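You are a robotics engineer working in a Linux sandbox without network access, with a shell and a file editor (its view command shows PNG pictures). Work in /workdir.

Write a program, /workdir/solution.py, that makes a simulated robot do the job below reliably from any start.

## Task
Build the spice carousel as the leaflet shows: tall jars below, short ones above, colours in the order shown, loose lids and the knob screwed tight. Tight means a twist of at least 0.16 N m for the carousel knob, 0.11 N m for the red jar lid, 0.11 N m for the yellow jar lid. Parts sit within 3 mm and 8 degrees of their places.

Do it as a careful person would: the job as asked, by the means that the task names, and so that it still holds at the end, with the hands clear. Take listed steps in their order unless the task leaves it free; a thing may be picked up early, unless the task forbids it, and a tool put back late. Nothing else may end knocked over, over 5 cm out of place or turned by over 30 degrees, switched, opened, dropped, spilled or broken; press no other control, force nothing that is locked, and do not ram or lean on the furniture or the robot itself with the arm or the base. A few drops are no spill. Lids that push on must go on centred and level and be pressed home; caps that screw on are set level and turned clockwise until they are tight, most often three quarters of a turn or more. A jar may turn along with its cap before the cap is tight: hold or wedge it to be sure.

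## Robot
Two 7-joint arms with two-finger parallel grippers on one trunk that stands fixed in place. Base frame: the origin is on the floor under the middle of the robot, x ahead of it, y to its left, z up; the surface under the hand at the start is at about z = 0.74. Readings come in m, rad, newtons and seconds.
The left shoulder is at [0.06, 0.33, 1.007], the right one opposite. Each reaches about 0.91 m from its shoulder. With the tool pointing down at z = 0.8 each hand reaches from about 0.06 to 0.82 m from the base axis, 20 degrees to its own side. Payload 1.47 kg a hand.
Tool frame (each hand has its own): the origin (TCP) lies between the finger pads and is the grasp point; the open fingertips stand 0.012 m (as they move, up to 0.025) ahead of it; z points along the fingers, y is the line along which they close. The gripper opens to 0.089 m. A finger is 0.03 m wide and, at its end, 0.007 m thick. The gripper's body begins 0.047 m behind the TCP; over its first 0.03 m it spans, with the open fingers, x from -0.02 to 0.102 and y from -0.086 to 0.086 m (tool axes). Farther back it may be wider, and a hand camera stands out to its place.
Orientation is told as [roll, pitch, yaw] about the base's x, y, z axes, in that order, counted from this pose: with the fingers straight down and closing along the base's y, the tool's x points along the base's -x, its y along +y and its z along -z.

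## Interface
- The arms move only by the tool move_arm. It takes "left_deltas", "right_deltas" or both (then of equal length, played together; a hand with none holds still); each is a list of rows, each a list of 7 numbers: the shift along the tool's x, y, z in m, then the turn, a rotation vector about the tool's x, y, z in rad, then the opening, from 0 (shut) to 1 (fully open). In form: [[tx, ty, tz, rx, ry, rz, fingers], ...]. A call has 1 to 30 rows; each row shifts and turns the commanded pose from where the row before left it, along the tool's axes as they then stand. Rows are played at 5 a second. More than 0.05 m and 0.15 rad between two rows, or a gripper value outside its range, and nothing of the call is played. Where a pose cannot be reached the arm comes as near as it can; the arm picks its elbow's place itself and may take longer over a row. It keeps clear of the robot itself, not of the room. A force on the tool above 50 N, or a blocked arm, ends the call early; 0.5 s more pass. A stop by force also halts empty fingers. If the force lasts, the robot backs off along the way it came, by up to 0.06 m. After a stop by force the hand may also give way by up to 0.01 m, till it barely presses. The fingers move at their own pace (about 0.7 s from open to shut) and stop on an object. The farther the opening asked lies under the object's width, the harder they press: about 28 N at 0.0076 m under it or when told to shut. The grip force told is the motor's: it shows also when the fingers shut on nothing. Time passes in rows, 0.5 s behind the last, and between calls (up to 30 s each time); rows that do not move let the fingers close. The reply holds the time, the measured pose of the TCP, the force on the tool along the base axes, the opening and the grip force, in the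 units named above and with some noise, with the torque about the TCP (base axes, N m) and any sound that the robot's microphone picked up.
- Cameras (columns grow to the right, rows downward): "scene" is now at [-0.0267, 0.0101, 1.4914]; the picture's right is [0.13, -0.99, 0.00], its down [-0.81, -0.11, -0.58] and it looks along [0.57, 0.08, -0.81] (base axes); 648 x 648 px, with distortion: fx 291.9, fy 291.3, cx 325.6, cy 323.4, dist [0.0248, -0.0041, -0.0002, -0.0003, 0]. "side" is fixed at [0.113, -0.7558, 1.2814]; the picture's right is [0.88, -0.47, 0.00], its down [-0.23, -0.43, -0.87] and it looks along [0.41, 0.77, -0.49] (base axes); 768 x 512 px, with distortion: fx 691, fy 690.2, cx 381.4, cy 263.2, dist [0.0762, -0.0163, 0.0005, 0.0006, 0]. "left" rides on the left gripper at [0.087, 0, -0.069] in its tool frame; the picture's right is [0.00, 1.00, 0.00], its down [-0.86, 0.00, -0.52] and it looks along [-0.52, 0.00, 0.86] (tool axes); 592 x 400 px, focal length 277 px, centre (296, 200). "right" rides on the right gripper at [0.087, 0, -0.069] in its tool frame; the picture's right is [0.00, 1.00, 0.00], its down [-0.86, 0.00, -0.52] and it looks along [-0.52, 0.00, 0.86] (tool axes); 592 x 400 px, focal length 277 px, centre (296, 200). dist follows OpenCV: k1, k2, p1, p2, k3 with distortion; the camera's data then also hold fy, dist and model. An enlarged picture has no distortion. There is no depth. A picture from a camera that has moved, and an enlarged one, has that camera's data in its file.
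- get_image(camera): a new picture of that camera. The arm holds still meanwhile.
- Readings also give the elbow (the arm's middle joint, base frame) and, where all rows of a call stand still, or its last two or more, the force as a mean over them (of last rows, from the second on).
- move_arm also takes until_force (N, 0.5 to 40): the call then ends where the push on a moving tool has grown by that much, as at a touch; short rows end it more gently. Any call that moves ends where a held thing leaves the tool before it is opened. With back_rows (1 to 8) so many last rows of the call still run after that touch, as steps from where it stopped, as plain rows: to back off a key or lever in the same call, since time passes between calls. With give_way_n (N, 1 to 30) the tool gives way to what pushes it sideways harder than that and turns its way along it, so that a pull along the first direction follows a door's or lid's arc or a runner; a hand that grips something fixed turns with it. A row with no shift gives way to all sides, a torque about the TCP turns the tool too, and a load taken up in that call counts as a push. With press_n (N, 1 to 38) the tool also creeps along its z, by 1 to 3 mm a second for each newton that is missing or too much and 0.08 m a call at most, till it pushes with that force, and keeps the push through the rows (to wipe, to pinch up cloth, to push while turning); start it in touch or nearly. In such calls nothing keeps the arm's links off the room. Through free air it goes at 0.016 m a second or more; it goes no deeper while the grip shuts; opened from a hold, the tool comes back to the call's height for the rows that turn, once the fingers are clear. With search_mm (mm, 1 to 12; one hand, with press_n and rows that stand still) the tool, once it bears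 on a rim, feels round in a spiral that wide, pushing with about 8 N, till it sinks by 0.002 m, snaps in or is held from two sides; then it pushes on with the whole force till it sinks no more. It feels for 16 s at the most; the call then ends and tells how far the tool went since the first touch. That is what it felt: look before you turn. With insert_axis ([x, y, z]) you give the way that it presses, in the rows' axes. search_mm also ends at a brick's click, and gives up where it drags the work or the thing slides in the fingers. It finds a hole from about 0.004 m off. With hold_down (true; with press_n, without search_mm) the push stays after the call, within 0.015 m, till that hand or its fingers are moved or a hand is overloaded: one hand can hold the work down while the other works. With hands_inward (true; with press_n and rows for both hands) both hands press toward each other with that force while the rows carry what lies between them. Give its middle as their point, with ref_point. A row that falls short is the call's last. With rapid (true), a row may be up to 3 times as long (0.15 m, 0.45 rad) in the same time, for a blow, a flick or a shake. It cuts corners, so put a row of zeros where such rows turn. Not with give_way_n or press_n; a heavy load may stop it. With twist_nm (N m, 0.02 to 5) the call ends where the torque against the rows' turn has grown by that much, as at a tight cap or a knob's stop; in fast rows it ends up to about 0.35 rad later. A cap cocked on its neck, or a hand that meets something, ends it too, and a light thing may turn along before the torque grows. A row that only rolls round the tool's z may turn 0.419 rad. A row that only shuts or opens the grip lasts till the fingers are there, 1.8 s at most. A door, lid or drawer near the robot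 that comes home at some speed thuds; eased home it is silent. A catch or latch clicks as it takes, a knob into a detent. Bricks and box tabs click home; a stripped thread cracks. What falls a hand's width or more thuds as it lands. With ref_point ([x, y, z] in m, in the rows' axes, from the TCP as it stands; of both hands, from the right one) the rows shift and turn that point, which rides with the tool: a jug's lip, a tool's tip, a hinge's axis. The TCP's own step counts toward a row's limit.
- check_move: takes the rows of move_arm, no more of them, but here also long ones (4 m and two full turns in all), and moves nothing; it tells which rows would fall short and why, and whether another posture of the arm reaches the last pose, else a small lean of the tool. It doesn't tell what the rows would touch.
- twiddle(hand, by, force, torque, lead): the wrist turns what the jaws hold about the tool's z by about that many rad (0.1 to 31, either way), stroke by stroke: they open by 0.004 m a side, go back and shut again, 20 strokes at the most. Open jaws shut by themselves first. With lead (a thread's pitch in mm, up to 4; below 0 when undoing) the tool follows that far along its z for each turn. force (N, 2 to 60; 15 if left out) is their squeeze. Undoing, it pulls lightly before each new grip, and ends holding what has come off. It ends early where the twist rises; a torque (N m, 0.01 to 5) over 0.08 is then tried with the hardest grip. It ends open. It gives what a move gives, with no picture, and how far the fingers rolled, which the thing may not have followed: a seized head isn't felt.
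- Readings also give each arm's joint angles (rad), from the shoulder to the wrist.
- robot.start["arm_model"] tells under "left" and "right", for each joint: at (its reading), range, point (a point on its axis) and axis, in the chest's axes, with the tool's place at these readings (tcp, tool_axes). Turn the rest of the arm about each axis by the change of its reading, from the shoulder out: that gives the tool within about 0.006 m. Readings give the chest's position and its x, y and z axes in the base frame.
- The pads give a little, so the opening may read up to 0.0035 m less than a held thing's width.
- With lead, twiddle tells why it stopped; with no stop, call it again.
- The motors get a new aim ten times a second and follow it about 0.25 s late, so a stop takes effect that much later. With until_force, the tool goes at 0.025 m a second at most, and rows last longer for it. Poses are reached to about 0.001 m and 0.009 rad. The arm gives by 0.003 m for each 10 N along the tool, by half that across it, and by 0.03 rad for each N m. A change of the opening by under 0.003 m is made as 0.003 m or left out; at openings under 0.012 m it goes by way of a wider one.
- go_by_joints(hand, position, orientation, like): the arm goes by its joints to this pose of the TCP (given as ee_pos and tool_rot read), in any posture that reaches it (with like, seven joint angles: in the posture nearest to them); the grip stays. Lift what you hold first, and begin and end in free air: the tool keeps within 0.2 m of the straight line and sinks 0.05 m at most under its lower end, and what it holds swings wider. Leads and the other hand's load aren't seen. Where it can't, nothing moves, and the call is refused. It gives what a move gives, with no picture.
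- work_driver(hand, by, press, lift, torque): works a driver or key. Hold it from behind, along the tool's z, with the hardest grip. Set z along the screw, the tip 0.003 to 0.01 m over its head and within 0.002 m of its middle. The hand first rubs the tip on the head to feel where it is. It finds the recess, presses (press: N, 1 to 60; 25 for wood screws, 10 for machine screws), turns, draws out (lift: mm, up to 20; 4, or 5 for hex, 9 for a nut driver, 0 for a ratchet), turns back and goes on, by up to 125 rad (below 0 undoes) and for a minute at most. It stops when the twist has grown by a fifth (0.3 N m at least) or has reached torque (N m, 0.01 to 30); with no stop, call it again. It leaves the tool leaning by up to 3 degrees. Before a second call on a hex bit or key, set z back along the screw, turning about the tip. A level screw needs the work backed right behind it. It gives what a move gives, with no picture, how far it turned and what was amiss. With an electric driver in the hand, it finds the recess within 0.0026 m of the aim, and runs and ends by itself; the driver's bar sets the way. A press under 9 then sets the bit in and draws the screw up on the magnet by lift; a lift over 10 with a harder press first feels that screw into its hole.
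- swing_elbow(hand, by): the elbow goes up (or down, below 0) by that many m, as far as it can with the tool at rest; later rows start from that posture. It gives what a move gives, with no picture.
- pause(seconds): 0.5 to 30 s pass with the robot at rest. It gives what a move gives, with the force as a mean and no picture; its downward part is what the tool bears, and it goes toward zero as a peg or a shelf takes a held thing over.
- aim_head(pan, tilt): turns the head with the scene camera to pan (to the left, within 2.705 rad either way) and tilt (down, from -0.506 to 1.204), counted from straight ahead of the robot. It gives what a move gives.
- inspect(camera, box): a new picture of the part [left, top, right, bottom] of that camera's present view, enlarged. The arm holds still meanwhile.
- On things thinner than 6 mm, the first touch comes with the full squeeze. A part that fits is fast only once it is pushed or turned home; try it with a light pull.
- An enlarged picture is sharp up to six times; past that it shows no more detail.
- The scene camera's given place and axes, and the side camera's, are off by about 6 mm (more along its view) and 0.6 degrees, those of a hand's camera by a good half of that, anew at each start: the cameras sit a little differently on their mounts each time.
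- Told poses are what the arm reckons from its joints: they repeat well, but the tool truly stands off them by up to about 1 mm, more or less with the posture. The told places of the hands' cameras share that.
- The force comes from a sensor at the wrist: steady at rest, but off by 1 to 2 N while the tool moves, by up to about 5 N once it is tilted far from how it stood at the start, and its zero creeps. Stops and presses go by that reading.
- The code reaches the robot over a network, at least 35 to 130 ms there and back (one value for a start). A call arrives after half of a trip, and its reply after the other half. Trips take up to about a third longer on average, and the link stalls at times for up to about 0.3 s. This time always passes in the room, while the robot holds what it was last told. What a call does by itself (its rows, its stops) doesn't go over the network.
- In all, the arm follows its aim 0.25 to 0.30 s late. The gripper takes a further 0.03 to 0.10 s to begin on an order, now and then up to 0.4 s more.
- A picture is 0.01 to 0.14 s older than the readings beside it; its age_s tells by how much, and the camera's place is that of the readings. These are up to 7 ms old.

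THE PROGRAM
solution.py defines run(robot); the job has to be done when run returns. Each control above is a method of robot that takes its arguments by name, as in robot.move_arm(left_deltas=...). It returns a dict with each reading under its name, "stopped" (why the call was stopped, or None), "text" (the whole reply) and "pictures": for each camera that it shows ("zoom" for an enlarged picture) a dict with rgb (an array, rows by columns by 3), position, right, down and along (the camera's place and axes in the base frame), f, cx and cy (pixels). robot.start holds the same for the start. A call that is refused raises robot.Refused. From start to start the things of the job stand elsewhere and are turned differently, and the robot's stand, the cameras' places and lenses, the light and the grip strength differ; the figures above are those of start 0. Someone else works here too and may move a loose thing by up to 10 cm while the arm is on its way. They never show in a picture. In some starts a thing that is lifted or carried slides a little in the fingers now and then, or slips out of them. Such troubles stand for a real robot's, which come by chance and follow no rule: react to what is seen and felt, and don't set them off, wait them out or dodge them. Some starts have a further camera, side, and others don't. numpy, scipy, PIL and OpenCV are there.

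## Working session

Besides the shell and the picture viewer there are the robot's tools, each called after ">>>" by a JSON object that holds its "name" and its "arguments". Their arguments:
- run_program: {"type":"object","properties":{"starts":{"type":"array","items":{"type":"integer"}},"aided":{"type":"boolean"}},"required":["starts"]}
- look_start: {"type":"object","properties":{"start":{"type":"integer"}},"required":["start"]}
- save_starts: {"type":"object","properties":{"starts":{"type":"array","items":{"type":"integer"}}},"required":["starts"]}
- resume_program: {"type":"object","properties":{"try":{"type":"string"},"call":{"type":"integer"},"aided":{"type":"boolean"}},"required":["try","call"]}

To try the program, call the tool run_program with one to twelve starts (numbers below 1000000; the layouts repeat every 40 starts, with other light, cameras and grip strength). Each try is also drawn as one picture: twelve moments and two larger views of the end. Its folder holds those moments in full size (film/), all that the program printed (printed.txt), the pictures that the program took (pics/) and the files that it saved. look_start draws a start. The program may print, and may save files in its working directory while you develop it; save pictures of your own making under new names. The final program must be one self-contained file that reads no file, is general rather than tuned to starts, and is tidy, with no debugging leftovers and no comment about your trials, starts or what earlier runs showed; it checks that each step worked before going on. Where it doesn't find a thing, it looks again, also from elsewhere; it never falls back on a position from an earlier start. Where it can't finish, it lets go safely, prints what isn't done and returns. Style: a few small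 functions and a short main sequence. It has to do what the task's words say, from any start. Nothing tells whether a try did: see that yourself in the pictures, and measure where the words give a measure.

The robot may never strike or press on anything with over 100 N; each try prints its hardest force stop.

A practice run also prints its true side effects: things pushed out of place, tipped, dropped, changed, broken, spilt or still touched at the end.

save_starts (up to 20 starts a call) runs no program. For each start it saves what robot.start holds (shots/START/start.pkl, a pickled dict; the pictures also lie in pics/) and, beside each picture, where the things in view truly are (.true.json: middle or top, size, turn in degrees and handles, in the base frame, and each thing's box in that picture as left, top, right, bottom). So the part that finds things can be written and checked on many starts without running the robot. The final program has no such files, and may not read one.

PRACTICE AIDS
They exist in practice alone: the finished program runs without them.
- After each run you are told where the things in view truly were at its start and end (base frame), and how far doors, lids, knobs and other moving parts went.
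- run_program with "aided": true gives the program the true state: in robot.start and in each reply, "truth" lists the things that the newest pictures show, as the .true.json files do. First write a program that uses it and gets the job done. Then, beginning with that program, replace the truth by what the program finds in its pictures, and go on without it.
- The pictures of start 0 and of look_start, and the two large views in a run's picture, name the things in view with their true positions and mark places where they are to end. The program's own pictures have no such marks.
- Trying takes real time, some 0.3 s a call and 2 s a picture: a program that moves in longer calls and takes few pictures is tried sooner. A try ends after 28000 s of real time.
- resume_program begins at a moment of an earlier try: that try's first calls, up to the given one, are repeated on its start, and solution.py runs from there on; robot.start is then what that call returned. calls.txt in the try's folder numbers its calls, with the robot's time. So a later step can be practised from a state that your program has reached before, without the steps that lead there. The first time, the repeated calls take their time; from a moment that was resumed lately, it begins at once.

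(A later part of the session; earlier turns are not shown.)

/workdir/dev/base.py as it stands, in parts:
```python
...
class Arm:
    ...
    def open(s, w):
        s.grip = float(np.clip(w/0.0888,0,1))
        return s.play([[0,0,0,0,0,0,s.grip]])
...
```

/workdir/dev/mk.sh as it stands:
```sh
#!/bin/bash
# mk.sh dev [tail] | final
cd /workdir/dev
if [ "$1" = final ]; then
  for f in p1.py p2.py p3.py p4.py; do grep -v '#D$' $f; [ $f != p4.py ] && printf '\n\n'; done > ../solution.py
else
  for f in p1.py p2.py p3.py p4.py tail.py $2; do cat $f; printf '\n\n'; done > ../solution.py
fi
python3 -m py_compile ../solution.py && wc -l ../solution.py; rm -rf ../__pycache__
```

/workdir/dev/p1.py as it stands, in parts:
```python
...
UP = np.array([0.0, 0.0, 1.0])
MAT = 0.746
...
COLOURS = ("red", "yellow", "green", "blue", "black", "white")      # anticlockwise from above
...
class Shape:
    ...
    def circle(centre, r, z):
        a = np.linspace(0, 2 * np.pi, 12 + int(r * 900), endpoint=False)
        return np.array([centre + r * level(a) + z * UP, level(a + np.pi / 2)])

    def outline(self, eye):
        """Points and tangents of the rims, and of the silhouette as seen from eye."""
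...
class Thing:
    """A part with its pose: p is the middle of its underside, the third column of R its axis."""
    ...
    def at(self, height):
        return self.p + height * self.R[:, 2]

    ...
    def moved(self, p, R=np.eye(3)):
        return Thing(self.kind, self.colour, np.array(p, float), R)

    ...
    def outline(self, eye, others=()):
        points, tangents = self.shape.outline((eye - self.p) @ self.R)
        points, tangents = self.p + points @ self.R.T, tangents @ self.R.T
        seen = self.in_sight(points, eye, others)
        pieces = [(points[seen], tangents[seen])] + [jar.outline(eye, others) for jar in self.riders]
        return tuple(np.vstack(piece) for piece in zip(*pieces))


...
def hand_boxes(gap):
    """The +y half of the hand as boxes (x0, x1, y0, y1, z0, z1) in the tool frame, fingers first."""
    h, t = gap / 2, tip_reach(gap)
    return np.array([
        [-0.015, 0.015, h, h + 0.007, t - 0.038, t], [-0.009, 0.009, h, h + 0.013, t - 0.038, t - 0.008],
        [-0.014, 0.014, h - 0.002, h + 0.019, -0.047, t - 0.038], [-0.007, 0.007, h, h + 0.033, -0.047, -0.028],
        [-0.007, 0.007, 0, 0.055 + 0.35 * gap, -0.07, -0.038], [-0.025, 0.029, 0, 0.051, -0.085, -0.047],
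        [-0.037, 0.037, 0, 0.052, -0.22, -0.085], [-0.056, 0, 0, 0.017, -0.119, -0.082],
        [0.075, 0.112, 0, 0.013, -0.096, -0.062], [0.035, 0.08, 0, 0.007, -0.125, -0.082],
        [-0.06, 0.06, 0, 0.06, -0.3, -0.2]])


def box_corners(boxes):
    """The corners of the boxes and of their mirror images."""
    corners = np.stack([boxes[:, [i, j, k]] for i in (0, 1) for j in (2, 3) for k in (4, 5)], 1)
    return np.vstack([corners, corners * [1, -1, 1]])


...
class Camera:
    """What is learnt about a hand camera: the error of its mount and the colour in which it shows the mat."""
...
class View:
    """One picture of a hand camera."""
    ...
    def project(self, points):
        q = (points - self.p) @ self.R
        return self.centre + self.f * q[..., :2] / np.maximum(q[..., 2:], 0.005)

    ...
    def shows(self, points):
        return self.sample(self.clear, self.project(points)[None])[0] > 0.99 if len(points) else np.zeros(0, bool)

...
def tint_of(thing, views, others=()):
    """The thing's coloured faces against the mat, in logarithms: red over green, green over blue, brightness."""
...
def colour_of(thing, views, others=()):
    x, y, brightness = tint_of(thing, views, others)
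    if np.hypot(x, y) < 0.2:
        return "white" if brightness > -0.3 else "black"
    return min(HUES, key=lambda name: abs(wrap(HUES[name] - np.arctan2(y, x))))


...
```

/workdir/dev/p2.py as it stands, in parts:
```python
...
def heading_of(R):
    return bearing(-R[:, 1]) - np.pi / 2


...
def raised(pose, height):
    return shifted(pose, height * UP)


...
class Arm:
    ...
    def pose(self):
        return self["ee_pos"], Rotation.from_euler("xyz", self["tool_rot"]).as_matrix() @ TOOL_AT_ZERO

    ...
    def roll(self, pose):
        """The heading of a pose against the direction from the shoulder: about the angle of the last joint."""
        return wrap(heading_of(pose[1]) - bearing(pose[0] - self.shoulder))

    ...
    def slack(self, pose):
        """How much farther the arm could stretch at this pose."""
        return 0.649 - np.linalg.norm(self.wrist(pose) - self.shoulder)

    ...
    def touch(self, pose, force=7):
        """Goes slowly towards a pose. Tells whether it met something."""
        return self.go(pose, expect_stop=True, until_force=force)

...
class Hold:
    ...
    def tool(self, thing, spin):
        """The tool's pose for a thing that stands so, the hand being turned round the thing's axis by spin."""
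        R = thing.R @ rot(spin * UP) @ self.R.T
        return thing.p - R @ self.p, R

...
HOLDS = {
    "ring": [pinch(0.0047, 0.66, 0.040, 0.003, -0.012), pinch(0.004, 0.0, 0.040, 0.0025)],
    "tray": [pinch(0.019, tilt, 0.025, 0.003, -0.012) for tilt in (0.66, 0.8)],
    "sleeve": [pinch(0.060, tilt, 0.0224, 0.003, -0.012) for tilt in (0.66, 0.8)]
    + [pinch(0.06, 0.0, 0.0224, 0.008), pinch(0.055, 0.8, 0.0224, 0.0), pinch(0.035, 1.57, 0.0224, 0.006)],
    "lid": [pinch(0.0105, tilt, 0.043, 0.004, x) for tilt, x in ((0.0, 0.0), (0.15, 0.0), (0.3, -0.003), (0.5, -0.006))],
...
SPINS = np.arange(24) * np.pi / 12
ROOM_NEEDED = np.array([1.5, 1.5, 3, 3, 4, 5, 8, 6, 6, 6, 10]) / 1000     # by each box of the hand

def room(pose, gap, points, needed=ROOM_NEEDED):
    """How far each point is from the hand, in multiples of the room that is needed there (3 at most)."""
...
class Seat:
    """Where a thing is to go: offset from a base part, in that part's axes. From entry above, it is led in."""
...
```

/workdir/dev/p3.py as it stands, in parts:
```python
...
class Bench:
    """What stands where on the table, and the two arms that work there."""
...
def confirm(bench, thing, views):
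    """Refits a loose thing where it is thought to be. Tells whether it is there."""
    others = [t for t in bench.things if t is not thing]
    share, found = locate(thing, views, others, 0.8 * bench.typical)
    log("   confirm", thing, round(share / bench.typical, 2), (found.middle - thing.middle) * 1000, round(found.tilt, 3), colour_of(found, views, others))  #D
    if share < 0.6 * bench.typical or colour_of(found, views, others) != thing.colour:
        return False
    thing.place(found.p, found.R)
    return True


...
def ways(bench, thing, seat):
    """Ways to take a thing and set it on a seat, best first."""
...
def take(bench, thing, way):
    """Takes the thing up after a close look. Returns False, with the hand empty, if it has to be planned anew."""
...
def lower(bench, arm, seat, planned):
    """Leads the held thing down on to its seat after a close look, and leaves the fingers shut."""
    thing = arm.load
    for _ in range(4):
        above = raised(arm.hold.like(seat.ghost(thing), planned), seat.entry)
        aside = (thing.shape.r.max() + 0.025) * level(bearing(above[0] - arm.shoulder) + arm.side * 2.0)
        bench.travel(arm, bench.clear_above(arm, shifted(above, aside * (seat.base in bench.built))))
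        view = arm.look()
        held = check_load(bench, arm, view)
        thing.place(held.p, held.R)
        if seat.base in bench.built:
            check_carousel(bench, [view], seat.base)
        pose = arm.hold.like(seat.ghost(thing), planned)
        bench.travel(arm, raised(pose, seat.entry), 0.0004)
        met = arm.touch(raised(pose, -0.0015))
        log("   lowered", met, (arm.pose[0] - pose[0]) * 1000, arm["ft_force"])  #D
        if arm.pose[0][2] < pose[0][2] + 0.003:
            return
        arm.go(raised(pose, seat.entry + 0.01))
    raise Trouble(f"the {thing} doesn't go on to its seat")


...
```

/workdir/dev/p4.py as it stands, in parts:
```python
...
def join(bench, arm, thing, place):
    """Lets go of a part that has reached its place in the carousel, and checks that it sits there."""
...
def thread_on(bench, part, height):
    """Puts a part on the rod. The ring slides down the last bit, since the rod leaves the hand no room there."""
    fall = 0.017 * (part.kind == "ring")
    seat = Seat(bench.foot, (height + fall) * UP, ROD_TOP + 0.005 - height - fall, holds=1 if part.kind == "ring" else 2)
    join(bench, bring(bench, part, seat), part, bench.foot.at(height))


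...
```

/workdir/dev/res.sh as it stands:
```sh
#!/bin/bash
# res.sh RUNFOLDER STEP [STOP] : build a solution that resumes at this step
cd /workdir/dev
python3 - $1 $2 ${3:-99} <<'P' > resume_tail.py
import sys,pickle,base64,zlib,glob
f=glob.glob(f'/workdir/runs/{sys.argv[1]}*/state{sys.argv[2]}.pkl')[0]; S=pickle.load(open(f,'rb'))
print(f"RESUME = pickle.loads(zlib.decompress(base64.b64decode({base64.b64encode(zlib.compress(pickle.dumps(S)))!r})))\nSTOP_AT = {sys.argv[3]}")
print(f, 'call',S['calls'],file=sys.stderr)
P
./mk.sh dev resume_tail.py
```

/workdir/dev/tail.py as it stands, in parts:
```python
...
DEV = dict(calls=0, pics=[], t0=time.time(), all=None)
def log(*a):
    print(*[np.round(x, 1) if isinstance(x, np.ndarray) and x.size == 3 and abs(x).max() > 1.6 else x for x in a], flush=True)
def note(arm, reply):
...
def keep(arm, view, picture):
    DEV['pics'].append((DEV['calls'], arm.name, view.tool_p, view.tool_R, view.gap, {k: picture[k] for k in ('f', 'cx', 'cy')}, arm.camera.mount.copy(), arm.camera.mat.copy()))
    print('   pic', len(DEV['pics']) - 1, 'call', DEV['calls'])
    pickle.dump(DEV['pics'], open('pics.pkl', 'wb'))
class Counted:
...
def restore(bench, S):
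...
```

```bash
cd /workdir/dev; cat > off.py <<'E'
import sys,glob,pickle,os
src=''.join(open('/workdir/dev/'+f).read()+'\n\n' for f in ('p1.py','p2.py','p3.py','p4.py','tail.py'))
exec(compile(src,'sol','exec'))
class Fake:
    start={}
    class Refused(Exception): pass
    def check_move(self,**k): return {'text':'every row is in reach'}
def load(run,step):
    global foot,knob,trays,ring,sleeve,lids,tall,short,bench,RUN
    RUN=glob.glob(f'/workdir/runs/{run}*')[0]
    foot, knob, *trays = (Thing(kind, "wood") for kind in ("foot", "knob", "tray", "tray"))
    ring, sleeve = Thing("ring", "white"), Thing("sleeve", "white")
    lids = [Thing("lid", colour) for colour in ("yellow", "red", "red")]
    tall = [Thing("open tall" if colour in ("red", "yellow") else "tall", colour) for colour in COLOURS]
    short = [Thing("open short" if colour == "red" else "short", colour) for colour in COLOURS]
    bench = Bench(Fake(), foot, [ring, sleeve, knob, *trays, *lids, *tall, *short]); DEV['all']=bench.things
    S=pickle.load(open(f'{RUN}/state{step}.pkl','rb')); restore(bench,S); trays=[DEV['all'][i] for i in S['trays']]
    bench.park=lambda arm: None
def why(arm,pose,gap,without=()):
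    q=[(str(t),round(float(room(pose,gap,t.skin).min()),2)) for t in bench.things if t not in without]+[('leaf',room(pose,gap,bench.leaflet).min()),('clutter',room(pose,gap,bench.clutter).min())]
    h=(pose[0][2]+box_corners(hand_boxes(gap))@pose[1][2]).min(1).reshape(2,-1).min(0)-MAT
    print(arm.name,'head',round(heading_of(pose[1]),2),'slack',round(arm.slack(pose),3),'roll',round(arm.roll(pose),2),'low',round(h[:2].min()*1000,1),round(h[2:].min()*1000,1),[x for x in q if x[1]<2])
def view_of(i):
    call,name,p,R,gap,pic,mount,mat=pickle.load(open(RUN+'/pics.pkl','rb'))[i]
    fs=[f for f in sorted(glob.glob(RUN+'/pics/*.png')) if not os.path.basename(f).startswith('000')]
    pic=dict(pic,rgb=cv2.imread(fs[i])[...,::-1].copy()); c=Camera(); c.mount,c.mat=mount,mat
    v=View(pic,c,p,R,gap); v.rgb=pic['rgb']; v.file=fs[i]; return v
def draw(v,things,sc=2,mask=True):
    im=v.rgb[...,::-1].copy()
    if mask: im[cv2.morphologyEx(v.clear,cv2.MORPH_GRADIENT,np.ones((2,2)))>0]=(255,0,255)
    im=cv2.resize(im,None,fx=sc,fy=sc,interpolation=cv2.INTER_CUBIC)
    for t in things:
        P,_=t.outline(v.p,things); P=P[v.shows(P)]
        for u in (v.project(P)+0.5)*sc: cv2.circle(im,(int(u[0]),int(u[1])),0,(0,255,0),1 if sc<3 else 2)
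    return im
E
ls ../runs/029_start0 ../runs/029_start0/pics | head -50; cat > x.py <<'E'
exec(open('off.py').read()); load('029',0)
L,R=bench.arms
for k in ('ring','tray','sleeve','knob'):
  t={'ring':ring,'tray':trays[0],'sleeve':sleeve,'knob':knob}[k]; h={'ring':.035,'tray':.026,'sleeve':.056,'knob':.1635}[k]
  for H in HOLDS[k][:2]:
    print(k); why(L,H.tool(t.moved(foot.at(h)),-0.4),H.width+.006,[t]); why(L,H.tool(t,-0.4),H.width+.013)
E
python3 x.py
```

```text
../runs/029_start0:
calls.txt
film
film.png
pics
pics.pkl
printed.txt
solution.py
state0.pkl

../runs/029_start0/pics:
000_left.json
000_left.png
000_right.json
000_right.png
000_scene.json
000_scene.png
000_side.json
000_side.png
001_left.json
001_left.png
002_right.json
002_right.png
004_left.json
004_left.png
007_right.json
007_right.png
009_left.json
009_left.png
012_right.json
012_right.png
014_left.json
014_left.png
017_right.json
017_right.png
019_left.json
019_left.png
021_right.json
021_right.png
024_left.json
024_left.png
026_right.json
026_right.png
029_left.json
029_left.png
031_right.json
031_right.png
ring
left head -0.4 slack 0.247 roll 0.01 low 36.0 66.7 [('wood foot', 0.0)]
left head -0.4 slack 0.359 roll 0.1 low 1.8 32.5 [('wood knob', 0.0)]
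ring
left head -0.4 slack 0.11 roll 0.01 low 37.2 75.2 [('wood foot', 0.0)]
left head -0.4 slack 0.234 roll 0.1 low 3.2 41.2 [('wood knob', 0.0)]
tray
left head -0.4 slack 0.248 roll 0.01 low 41.0 71.6 [('wood foot', 0.33)]
left head 0.17 slack 0.192 roll 0.17 low 15.4 46.0 []
tray
left head -0.4 slack 0.265 roll 0.01 low 40.9 68.1 [('wood foot', 0.0)]
left head 0.17 slack 0.207 roll 0.17 low 15.3 42.5 []
sleeve
left head -0.4 slack 0.25 roll 0.01 low 111.9 142.6 []
left head -0.4 slack 0.189 roll 0.47 low 56.3 86.9 []
sleeve
left head -0.4 slack 0.273 roll 0.01 low 111.9 139.1 []
left head -0.4 slack 0.206 roll 0.47 low 56.2 83.4 []
knob
left head -0.4 slack 0.266 roll 0.01 low 195.8 223.5 []
left head 1.52 slack 0.33 roll 2.07 low -7.1 8.9 []
knob
left head -0.4 slack 0.217 roll 0.01 low 197.6 230.5 []
left head 1.52 slack 0.318 roll 2.07 low -8.6 -19.8 [('black tall jar', 1.94)]
```

```bash
cd /workdir/dev; sed -i 's/\[0.035, 0.08, 0, 0.007, -0.125, -0.082\]/[0.035, 0.08, 0, 0.007, -0.125, -0.086]/' p1.py
sed -i 's/ROOM_NEEDED = np.array(\[1.5, 1.5, 3, 3, 4, 5, 8, 6, 6, 6, 10\])/ROOM_NEEDED = np.array([1.5, 1.5, 3, 3, 4, 4, 8, 6, 4, 2, 10])/; s/"tray": \[pinch(0.019, tilt, 0.025, 0.003, -0.012) for tilt in (0.66, 0.8)\]/"tray": [pinch(0.020, 0.66, 0.025, 0.003, -0.012)]/; s/for tilt in (0.66, 0.8)\]$/for tilt in (0.66, 0.9)]/' p2.py
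sed -i 's/fall = 0.017/fall = 0.019/' p4.py
python3 - <<'E'
s=open('tail.py').read()
s=s.replace("    print('   pic', len(DEV['pics']) - 1, 'call', DEV['calls'])\n","")
s=s.replace("    print(*[np.round","    print(f\"[{DEV['calls']}/{len(DEV['pics']) - 1}]\", *[np.round")
open('tail.py','w').write(s)
E
cat > x.py <<'E'
exec(open('off.py').read()); load('029',0)
L,R=bench.arms
for k in ('ring','tray'):
  t={'ring':ring,'tray':trays[0],'sleeve':sleeve,'knob':knob}[k]; h={'ring':.037,'tray':.026,'sleeve':.056,'knob':.1635}[k]
  for H in HOLDS[k][:1]:
    print(k); why(L,H.tool(t.moved(foot.at(h)),-0.4),H.width+.006,[t])
    t0=time.time(); W=ways(bench,t,Seat(foot,h*UP,.13,1)); print(time.time()-t0,[(round(w.cost,2),w.arm.name,round(heading_of(w.take.pose[1]),2),[str(b) for b in w.take.blockers+w.put.blockers]) for w in W[:4]])
for t in bench.things: print(t,t.middle,round(t.tilt,2))
E
python3 x.py; ./mk.sh dev
```

```text
ring
left head -0.4 slack 0.247 roll 0.01 low 38.0 68.7 [('wood foot', 1.21)]
0.03430056571960449 [(np.float64(0.56), 'left', np.float64(-1.31), []), (np.float64(0.56), 'left', np.float64(-1.31), []), (np.float64(0.57), 'left', np.float64(-1.31), []), (np.float64(0.68), 'left', np.float64(-1.57), [])]
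tray
left head -0.4 slack 0.248 roll 0.01 low 42.0 72.6 [('wood foot', 1.5)]
0.01343393325805664 [(np.float64(0.44), 'left', np.float64(0.04), []), (np.float64(0.44), 'left', np.float64(-0.22), []), (np.float64(0.44), 'left', np.float64(0.3), []), (np.float64(0.45), 'left', np.float64(0.04), [])]
wood foot [0.6236 0.0879 0.8315] 0.0
white ring [0.4921 0.0963 0.75  ] 0.0
white sleeve [ 0.4889 -0.171   0.781 ] 0.0
wood knob [0.4929 0.0379 0.7606] 1.43
wood tray [0.7252 0.3257 0.761 ] 0.0
wood tray [ 0.6362 -0.1268  0.761 ] 0.0
yellow lid [0.3844 0.0148 0.753 ] 0.0
red lid [0.3693 0.1438 0.753 ] 0.0
red lid [ 0.4044 -0.0748  0.753 ] 0.0
red open tall jar [0.4489 0.333  0.787 ] 0.0
yellow open tall jar [0.5656 0.2254 0.787 ] 0.0
green tall jar [0.5761 0.486  0.788 ] 0.0
blue tall jar [0.4287 0.4832 0.788 ] 0.0
black tall jar [0.3731 0.2999 0.788 ] 0.0
white tall jar [0.3617 0.399  0.788 ] 0.0
red open short jar [ 0.5784 -0.2899  0.772 ] 0.0
yellow short jar [ 0.3871 -0.2435  0.773 ] 0.0
green short jar [ 0.495  -0.0337  0.773 ] 0.0
blue short jar [ 0.4873 -0.2691  0.773 ] 0.0
black short jar [ 0.4166 -0.155   0.773 ] 0.0
white short jar [ 0.392  -0.3215  0.773 ] 0.0
1428 ../solution.py
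```

>>> {"name": "run_program", "arguments": {"starts": [0]}}

```text
start 0: the program ran to its end; ended at 96 s after 58 calls; force stops 0; side effects: none; picture: runs/030_start0/film.png
truly, at the start (base frame, m): carousel foot middle [0.624, 0.089, 0.831], turned -89.0 degrees; glide ring middle [0.493, 0.097, 0.75], turned -4.0 degrees; spacer sleeve middle [0.489, -0.17, 0.781], turned -43.0 degrees; carousel tray middle [0.725, 0.326, 0.761], turned 62.0 degrees; paprika jar middle [0.449, 0.333, 0.787], turned 84.0 degrees; cumin jar middle [0.566, 0.226, 0.787], turned -80.0 degrees; oregano jar middle [0.576, 0.486, 0.788], turned -152.0 degrees; salt jar middle [0.429, 0.483, 0.788], turned -24.0 degrees; pepper jar middle [0.374, 0.3, 0.788], turned -123.0 degrees; garlic jar middle [0.362, 0.399, 0.788], turned -132.0 degrees; carousel tray middle [0.637, -0.126, 0.761], turned -89.0 degrees; chili jar middle [0.579, -0.289, 0.772], turned -140.0 degrees; turmeric jar middle [0.387, -0.243, 0.773], turned -52.0 degrees; coriander jar middle [0.495, -0.033, 0.773], turned -116.0 degrees; thyme jar middle [0.488, -0.268, 0.773], turned -148.0 degrees; cloves jar middle [0.417, -0.154, 0.773], turned 133.0 degrees
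truly, at the end (base frame, m): carousel foot middle [0.624, 0.089, 0.831], turned -89.0 degrees; glide ring middle [0.624, 0.089, 0.768], turned 38.0 degrees; spacer sleeve middle [0.489, -0.17, 0.781], turned -43.0 degrees; carousel tray middle [0.725, 0.326, 0.761], turned 62.0 degrees; paprika jar middle [0.449, 0.333, 0.787], turned 84.0 degrees; cumin jar middle [0.566, 0.226, 0.787], turned -80.0 degrees; oregano jar middle [0.576, 0.486, 0.788], turned -152.0 degrees; salt jar middle [0.429, 0.483, 0.788], turned -24.0 degrees; pepper jar middle [0.374, 0.3, 0.788], turned -123.0 degrees; garlic jar middle [0.362, 0.399, 0.788], turned -132.0 degrees; carousel tray middle [0.637, -0.126, 0.761], turned -89.0 degrees; chili jar middle [0.579, -0.289, 0.772], turned -140.0 degrees; turmeric jar middle [0.387, -0.243, 0.773], turned -52.0 degrees; coriander jar middle [0.495, -0.033, 0.773], turned -116.0 degrees; thyme jar middle [0.488, -0.268, 0.773], turned -148.0 degrees; cloves jar middle [0.417, -0.154, 0.773], turned 133.0 degrees
== 0 glide ring call 26 clock 31.1 real 35
[28/13] take white ring [0.4921 0.0963 0.75  ] left hold 0 head -1.31 -0.52 cost 0.03 0.53
[30/14]    confirm white ring 1.17 [-0.337   0.2411  0.0009] 0.0 white
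[41/15]    in hand 1.05 [0.1973 0.2785 1.5087] [0.0046 0.0024 0.0036] 0.0372
[41/15]    refit wood foot 0.99 [-0.2673  0.7343 -0.0001] [0.6233 0.0886 0.746 ] [0. 0.] -0.0
[46/15]    lowered True [ -0.5   0.  118.6] [ 0.4 -0.5  0.4]
[49/16]    in hand 1.08 [0.1745 0.2986 1.5545] [0.0013 0.0042 0.001 ] 0.0372
[49/16]    refit wood foot 1.08 [-0.1947 -0.2731 -0.0001] [0.6232 0.0884 0.746 ] [0. 0.] -0.0
[51/16]    lowered False [ 0.1571  0.4757 -0.7985] [ 0.4 -0.5  0.2]
[55/17]    refit white ring 1.08 [-0.3756 -0.5447  0.1862] [0.6228 0.0878 0.7642] [-0.0009  0.0001] 0.782
== 1 lower tray call 55 clock 92.6 real 65
[56/17] take wood tray [0.7252 0.3257 0.761 ] left hold 0 head 0.04 -0.26 cost 0.0 0.44
[58/18]    confirm wood tray 1.07 [-0.3736 -0.0375  0.0011] 0.0 white
Trouble: the wood tray isn't where it was
Not done: lower tray, tall jars, yellow lid, tall red jar's lid, sleeve, upper tray, short jars, short red jar's lid, colours over each other, knob
```

```bash
cd /workdir/dev; python3 - <<'E'
s=open('p3.py').read()
s=s.replace('''    if share < 0.6 * bench.typical or colour_of(found, views, others) != thing.colour:
''','''    look_alikes = thing.is_jar or thing.kind == "lid"
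    if share < 0.6 * bench.typical or look_alikes and colour_of(found, views, others) != thing.colour:
''')
s=s.replace('''        met = arm.touch(raised(pose, -0.0015))
        log("   lowered", met, (arm.pose[0] - pose[0]) * 1000, arm["ft_force"])  #D
        if arm.pose[0][2] < pose[0][2] + 0.003:
            return
''','''        for force in (7, 12, 12):
            met = arm.touch(raised(pose, -0.0015), force)
            log("   lowered", met, (arm.pose[0] - pose[0]) * 1000, arm["ft_force"])  #D
            if arm.pose[0][2] < pose[0][2] + 0.003:
                return
            if arm.pose[0][2] > pose[0][2] + seat.entry - 0.013:
                break
''')
open('p3.py','w').write(s)
E
./res.sh 030 1
```

```text
1436 ../solution.py/workdir/runs/030_start0/state1.pkl call 55
```

>>> {"name": "resume_program", "arguments": {"try": "030_start0", "call": 55}}

```text
start 0: the program ran to its end; ended at 130 s after 25 calls; force stops 0; side effects: none; picture: runs/031_start0/film.png
truly, at the start (base frame, m): carousel foot middle [0.624, 0.089, 0.831], turned -89.0 degrees; glide ring middle [0.493, 0.097, 0.75], turned -4.0 degrees; spacer sleeve middle [0.489, -0.17, 0.781], turned -43.0 degrees; carousel tray middle [0.725, 0.326, 0.761], turned 62.0 degrees; paprika jar middle [0.449, 0.333, 0.787], turned 84.0 degrees; cumin jar middle [0.566, 0.226, 0.787], turned -80.0 degrees; oregano jar middle [0.576, 0.486, 0.788], turned -152.0 degrees; salt jar middle [0.429, 0.483, 0.788], turned -24.0 degrees; pepper jar middle [0.374, 0.3, 0.788], turned -123.0 degrees; garlic jar middle [0.362, 0.399, 0.788], turned -132.0 degrees; carousel tray middle [0.637, -0.126, 0.761], turned -89.0 degrees; chili jar middle [0.579, -0.289, 0.772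], turned -140.0 degrees; turmeric jar middle [0.387, -0.243, 0.773], turned -52.0 degrees; coriander jar middle [0.495, -0.033, 0.773], turned -116.0 degrees; thyme jar middle [0.488, -0.268, 0.773], turned -148.0 degrees; cloves jar middle [0.417, -0.154, 0.773], turned 133.0 degrees
truly, at the end (base frame, m): carousel foot middle [0.624, 0.089, 0.831], turned -89.0 degrees; glide ring middle [0.624, 0.089, 0.768], turned 38.0 degrees; spacer sleeve middle [0.489, -0.17, 0.781], turned -43.0 degrees; carousel tray middle [0.624, 0.088, 0.787], turned 52.0 degrees; paprika jar middle [0.449, 0.333, 0.787], turned 84.0 degrees; cumin jar middle [0.566, 0.226, 0.787], turned -80.0 degrees; oregano jar middle [0.576, 0.486, 0.788], turned -152.0 degrees; salt jar middle [0.429, 0.483, 0.788], turned -24.0 degrees; pepper jar middle [0.374, 0.3, 0.788], turned -123.0 degrees; garlic jar middle [0.362, 0.399, 0.788], turned -132.0 degrees; carousel tray middle [0.637, -0.126, 0.761], turned -89.0 degrees; chili jar middle [0.579, -0.289, 0.772], turned -140.0 degrees; turmeric jar middle [0.387, -0.243, 0.773], turned -52.0 degrees; coriander jar middle [0.495, -0.033, 0.773], turned -116.0 degrees; thyme jar middle [0.488, -0.268, 0.773], turned -148.0 degrees; cloves jar middle [0.417, -0.154, 0.773], turned 133.0 degrees
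== 1 lower tray call 55 clock 92.7 real 41
[56/-1] take wood tray [0.7252 0.3257 0.761 ] left hold 0 head 0.04 -0.26 cost 0.0 0.44
[58/0]    confirm wood tray 1.07 [-0.2866 -0.0704  0.0009] 0.0 white
[69/1]    in hand 0.92 [0.1816 0.0621 1.2172] [-0.      0.0006 -0.    ] 0.0232
[69/1]    refit wood foot 0.55 [-0.0472 -0.2083 -0.    ] [0.6231 0.0882 0.746 ] [0. 0.] -0.0
[72/1]    lowered True [ -0.1  -0.2 129.4] [-1.2  1.2  0. ]
[73/1]    lowered False [-0.3529  0.0389  0.0992] [-0.3  0.3  2.7]
[77/2]    refit wood tray 0.76 [ 0.4636 -0.0761 -0.5634] [0.6236 0.0881 0.7714] [-0.0054  0.0015] 0.314
== 2 tall jars call 77 clock 126.7 real 63
[77/2] costs red 0.00 yellow 0.00 green 0.00 blue 0.02 black 0.02 white 0.07
[78/2] take yellow open tall jar [0.5656 0.2254 0.787 ] left hold 0 head -0.26 -0.21 cost 0.0 0.0
[80/3]    confirm yellow open tall jar 1.08 [ 0.2122 -0.1152  0.0011] 0.0 white
Trouble: the yellow open tall jar isn't where it was
Not done: tall jars, yellow lid, tall red jar's lid, sleeve, upper tray, short jars, short red jar's lid, colours over each other, knob
```

```bash
cd /workdir/dev; cat > x.py <<'E'
exec(open('off.py').read()); load('031',2)
v=view_of(3); print(v.file, v.camera.mat, tint_of(tall[1],[v],bench.things))
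cv2.imwrite('a.png',np.vstack([np.hstack([draw(view_of(i),bench.things,1) for i in (0,1)]),np.hstack([draw(view_of(i),bench.things,1) for i in (2,3)])]))
E
python3 x.py
```

```text
/workdir/runs/031_start0/pics/095_left.png [128.0301 124.5109 105.1654] [0. 0. 0.]
```

View /workdir/dev/a.png

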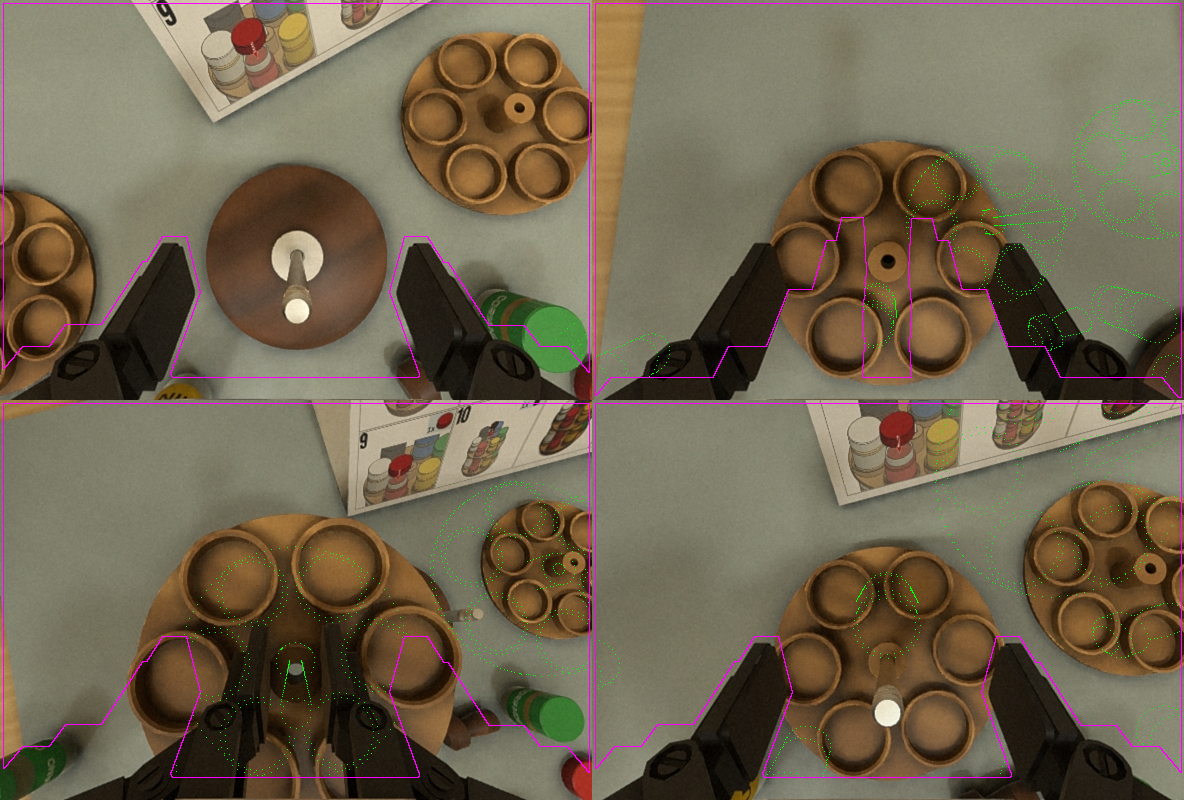

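```bash
cd /workdir/dev; python3 - <<'E'
s=open('p1.py').read()
s=s.replace('''    x, y, brightness = tint_of(thing, views, others)
    if np.hypot''','''    x, y, brightness = tint_of(thing, views, others)
    if x == y == brightness == 0:
        return None
    if np.hypot''')
open('p1.py','w').write(s)
s=open('p3.py').read()
s=s.replace("look_alikes and colour_of(found, views, others) != thing.colour","look_alikes and colour_of(found, views, others) not in (thing.colour, None)")
open('p3.py','w').write(s)
s=open('off.py').read()
s=s.replace("    pic=dict(pic,rgb","    fs=fs[-len(pickle.load(open(RUN+'/pics.pkl','rb'))):]\n    pic=dict(pic,rgb")
open('off.py','w').write(s)
E
./res.sh 031 2
```

```text
1438 ../solution.py/workdir/runs/031_start0/state2.pkl call 77
```

>>> {"name": "resume_program", "arguments": {"try": "031_start0", "call": 77}}

```text
start 0: the program ran to its end; ended at 1160 s after 653 calls; force stops 0; side effects: spice tray short is still touched; picture: runs/032_start0/film.png
truly, at the start (base frame, m): carousel foot middle [0.624, 0.089, 0.831], turned -89.0 degrees; glide ring middle [0.493, 0.097, 0.75], turned -4.0 degrees; spacer sleeve middle [0.489, -0.17, 0.781], turned -43.0 degrees; carousel tray middle [0.725, 0.326, 0.761], turned 62.0 degrees; paprika jar middle [0.449, 0.333, 0.787], turned 84.0 degrees; cumin jar middle [0.566, 0.226, 0.787], turned -80.0 degrees; oregano jar middle [0.576, 0.486, 0.788], turned -152.0 degrees; salt jar middle [0.429, 0.483, 0.788], turned -24.0 degrees; pepper jar middle [0.374, 0.3, 0.788], turned -123.0 degrees; garlic jar middle [0.362, 0.399, 0.788], turned -132.0 degrees; carousel tray middle [0.637, -0.126, 0.761], turned -89.0 degrees; chili jar middle [0.579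, -0.289, 0.772], turned -140.0 degrees; turmeric jar middle [0.387, -0.243, 0.773], turned -52.0 degrees; coriander jar middle [0.495, -0.033, 0.773], turned -116.0 degrees; thyme jar middle [0.488, -0.268, 0.773], turned -148.0 degrees; cloves jar middle [0.417, -0.154, 0.773], turned 133.0 degrees
truly, at the end (base frame, m): carousel foot middle [0.624, 0.088, 0.831], turned -89.0 degrees; glide ring middle [0.624, 0.089, 0.768], turned 67.0 degrees; spacer sleeve middle [0.624, 0.089, 0.837], turned -37.0 degrees; carousel tray middle [0.624, 0.088, 0.787], turned 147.0 degrees; paprika jar middle [0.567, 0.092, 0.818], turned 68.0 degrees; cumin jar middle [0.593, 0.039, 0.818], turned 10.0 degrees; oregano jar middle [0.651, 0.037, 0.819], turned -50.0 degrees; salt jar middle [0.681, 0.085, 0.819], turned 55.0 degrees; pepper jar middle [0.657, 0.137, 0.819], turned -22.0 degrees; garlic jar middle [0.596, 0.14, 0.819], turned -135.0 degrees; carousel tray middle [0.624, 0.089, 0.887], turned 153.0 degrees; chili jar middle [0.565, 0.086, 0.902], turned 114.0 degrees; turmeric jar middle [0.598, 0.037, 0.904], turned 176.0 degrees; coriander jar middle [0.656, 0.041, 0.904], turned 165.0 degrees; thyme jar middle [0.682, 0.092, 0.905], turned 118.0 degrees; cloves jar middle [0.652, 0.14, 0.905], turned -7.0 degrees
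1 -0.0786] [0.62   0.0281 0.8779] [-0.0415  0.0335] -1.631
[623/57]    refit wood tray 1.03 [ 0.7219 -0.2012 -0.0245] [0.6237 0.0877 0.8723] [-0.0093  0.006 ] -2.392
[624/57] take red lid [ 0.4044 -0.0748  0.753 ] left hold 0 head -0.79 -0.01 cost 0.0 0
[626/58]    confirm red lid 0.88 [-0.387   0.5308 -0.0002] 0.0 red
[637/59]    in hand 1.04 [-0.3081  0.2286  0.842 ] [-0.0444 -0.0024 -0.0001] 0.0423
[637/59]    refit wood tray 1.02 [-0.1248 -0.3108 -0.65  ] [0.6236 0.0874 0.8716] [0.0005 0.0145] -2.389
[637/59]    refit red open short jar 1.09 [-0.5  1.6 -0.1] [0.5797 0.0477 0.8771] [-0.006   0.0214] -2.389
[641/59]    lowered False [0.1498 0.4756 1.5433] [0.4 0.2 3.1]
[647/60]    steady sees 0.85 [ 0.4406 -0.8399  1.0398] [0.0136 0.0265]
[655/60]    steadied 0.042 [-0.1  0.1 -0.1] [0.5677 0.0349 0.904 ]
[660/60]    stroke 0.0 False 0.008 [ 2.7 -0.8 -0.4] 0.0428 0.9508
[667/60]    stroke 1.04 False -0.01 [ 2.   1.2 -0.9] 0.0428 0.9504
[674/60]    stroke 2.09 False 0.021 [ 1.5  1.1 -0.6] 0.042 0.9491
[681/60]    stroke 3.14 False 0.011 [ 0.8  1.  -0.7] 0.0428 0.9488
[685/60]    stroke 4.18 True -0.119 [ 1.1  0.6 -0.6] 0.0428 0.9485
[686/60]      step 0.171 -0.95
[687/60]      step 0.161 -0.972
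[688/60]      step 0.191 -0.999
[689/60]      step 0.181 -1.02
[690/60]      step 0.211 -1.049
[691/60]      step 0.181 -1.07
[692/60]      step 0.171 -1.096
[693/60]      step 0.191 -1.123
[694/60]      step 0.201 -1.144
[695/60]      step 0.361 -1.168
[696/60] tight after 5.34
[704/61]    refit wood tray 0.88 [ 0.1723 -0.0633  0.8915] [0.6237 0.0873 0.8725] [0.0082 0.0062] -2.388
[704/61]    refit red short jar 1.02 [ 0.2044 -1.0073  0.0471] [0.5802 0.0465 0.878 ] [-0.0139  0.04  ] -2.388
== 9 colours over each other call 704 clock 1122.2 real 629
[705/61] turn -0.737 by black short jar left 2
[707/62]    refit wood tray 0.96 [ 0.5956  0.8419 -1.056 ] [0.6243 0.0882 0.8714] [0.0051 0.0012] -2.395
[707/62]    refit black short jar 1.09 [ 0.1721  0.24   -0.2155] [0.6116 0.1449 0.8764] [-0.0056 -0.004 ] -2.395
[719/63]    refit wood tray 0.96 [-1.2325  0.3579  0.5935] [0.6231 0.0885 0.872 ] [ 0.0183 -0.002 ] -3.128
== 10 knob call 719 clock 1143.3 real 640
[720/63] set aside wood knob [0.4929 0.0379 0.7606] -> [ 0.48   -0.02    0.7613] 1.5
[720/63] take wood knob [0.4929 0.0379 0.7606] left hold 4 head -1.6 0.0 cost 0.68 0.02
[726/66]    confirm wood knob 0.98 [ 5.8 -0.3 -1. ] 1.446 wood
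Trouble: the hand met something on its way down to the wood knob
Not done: knob
```

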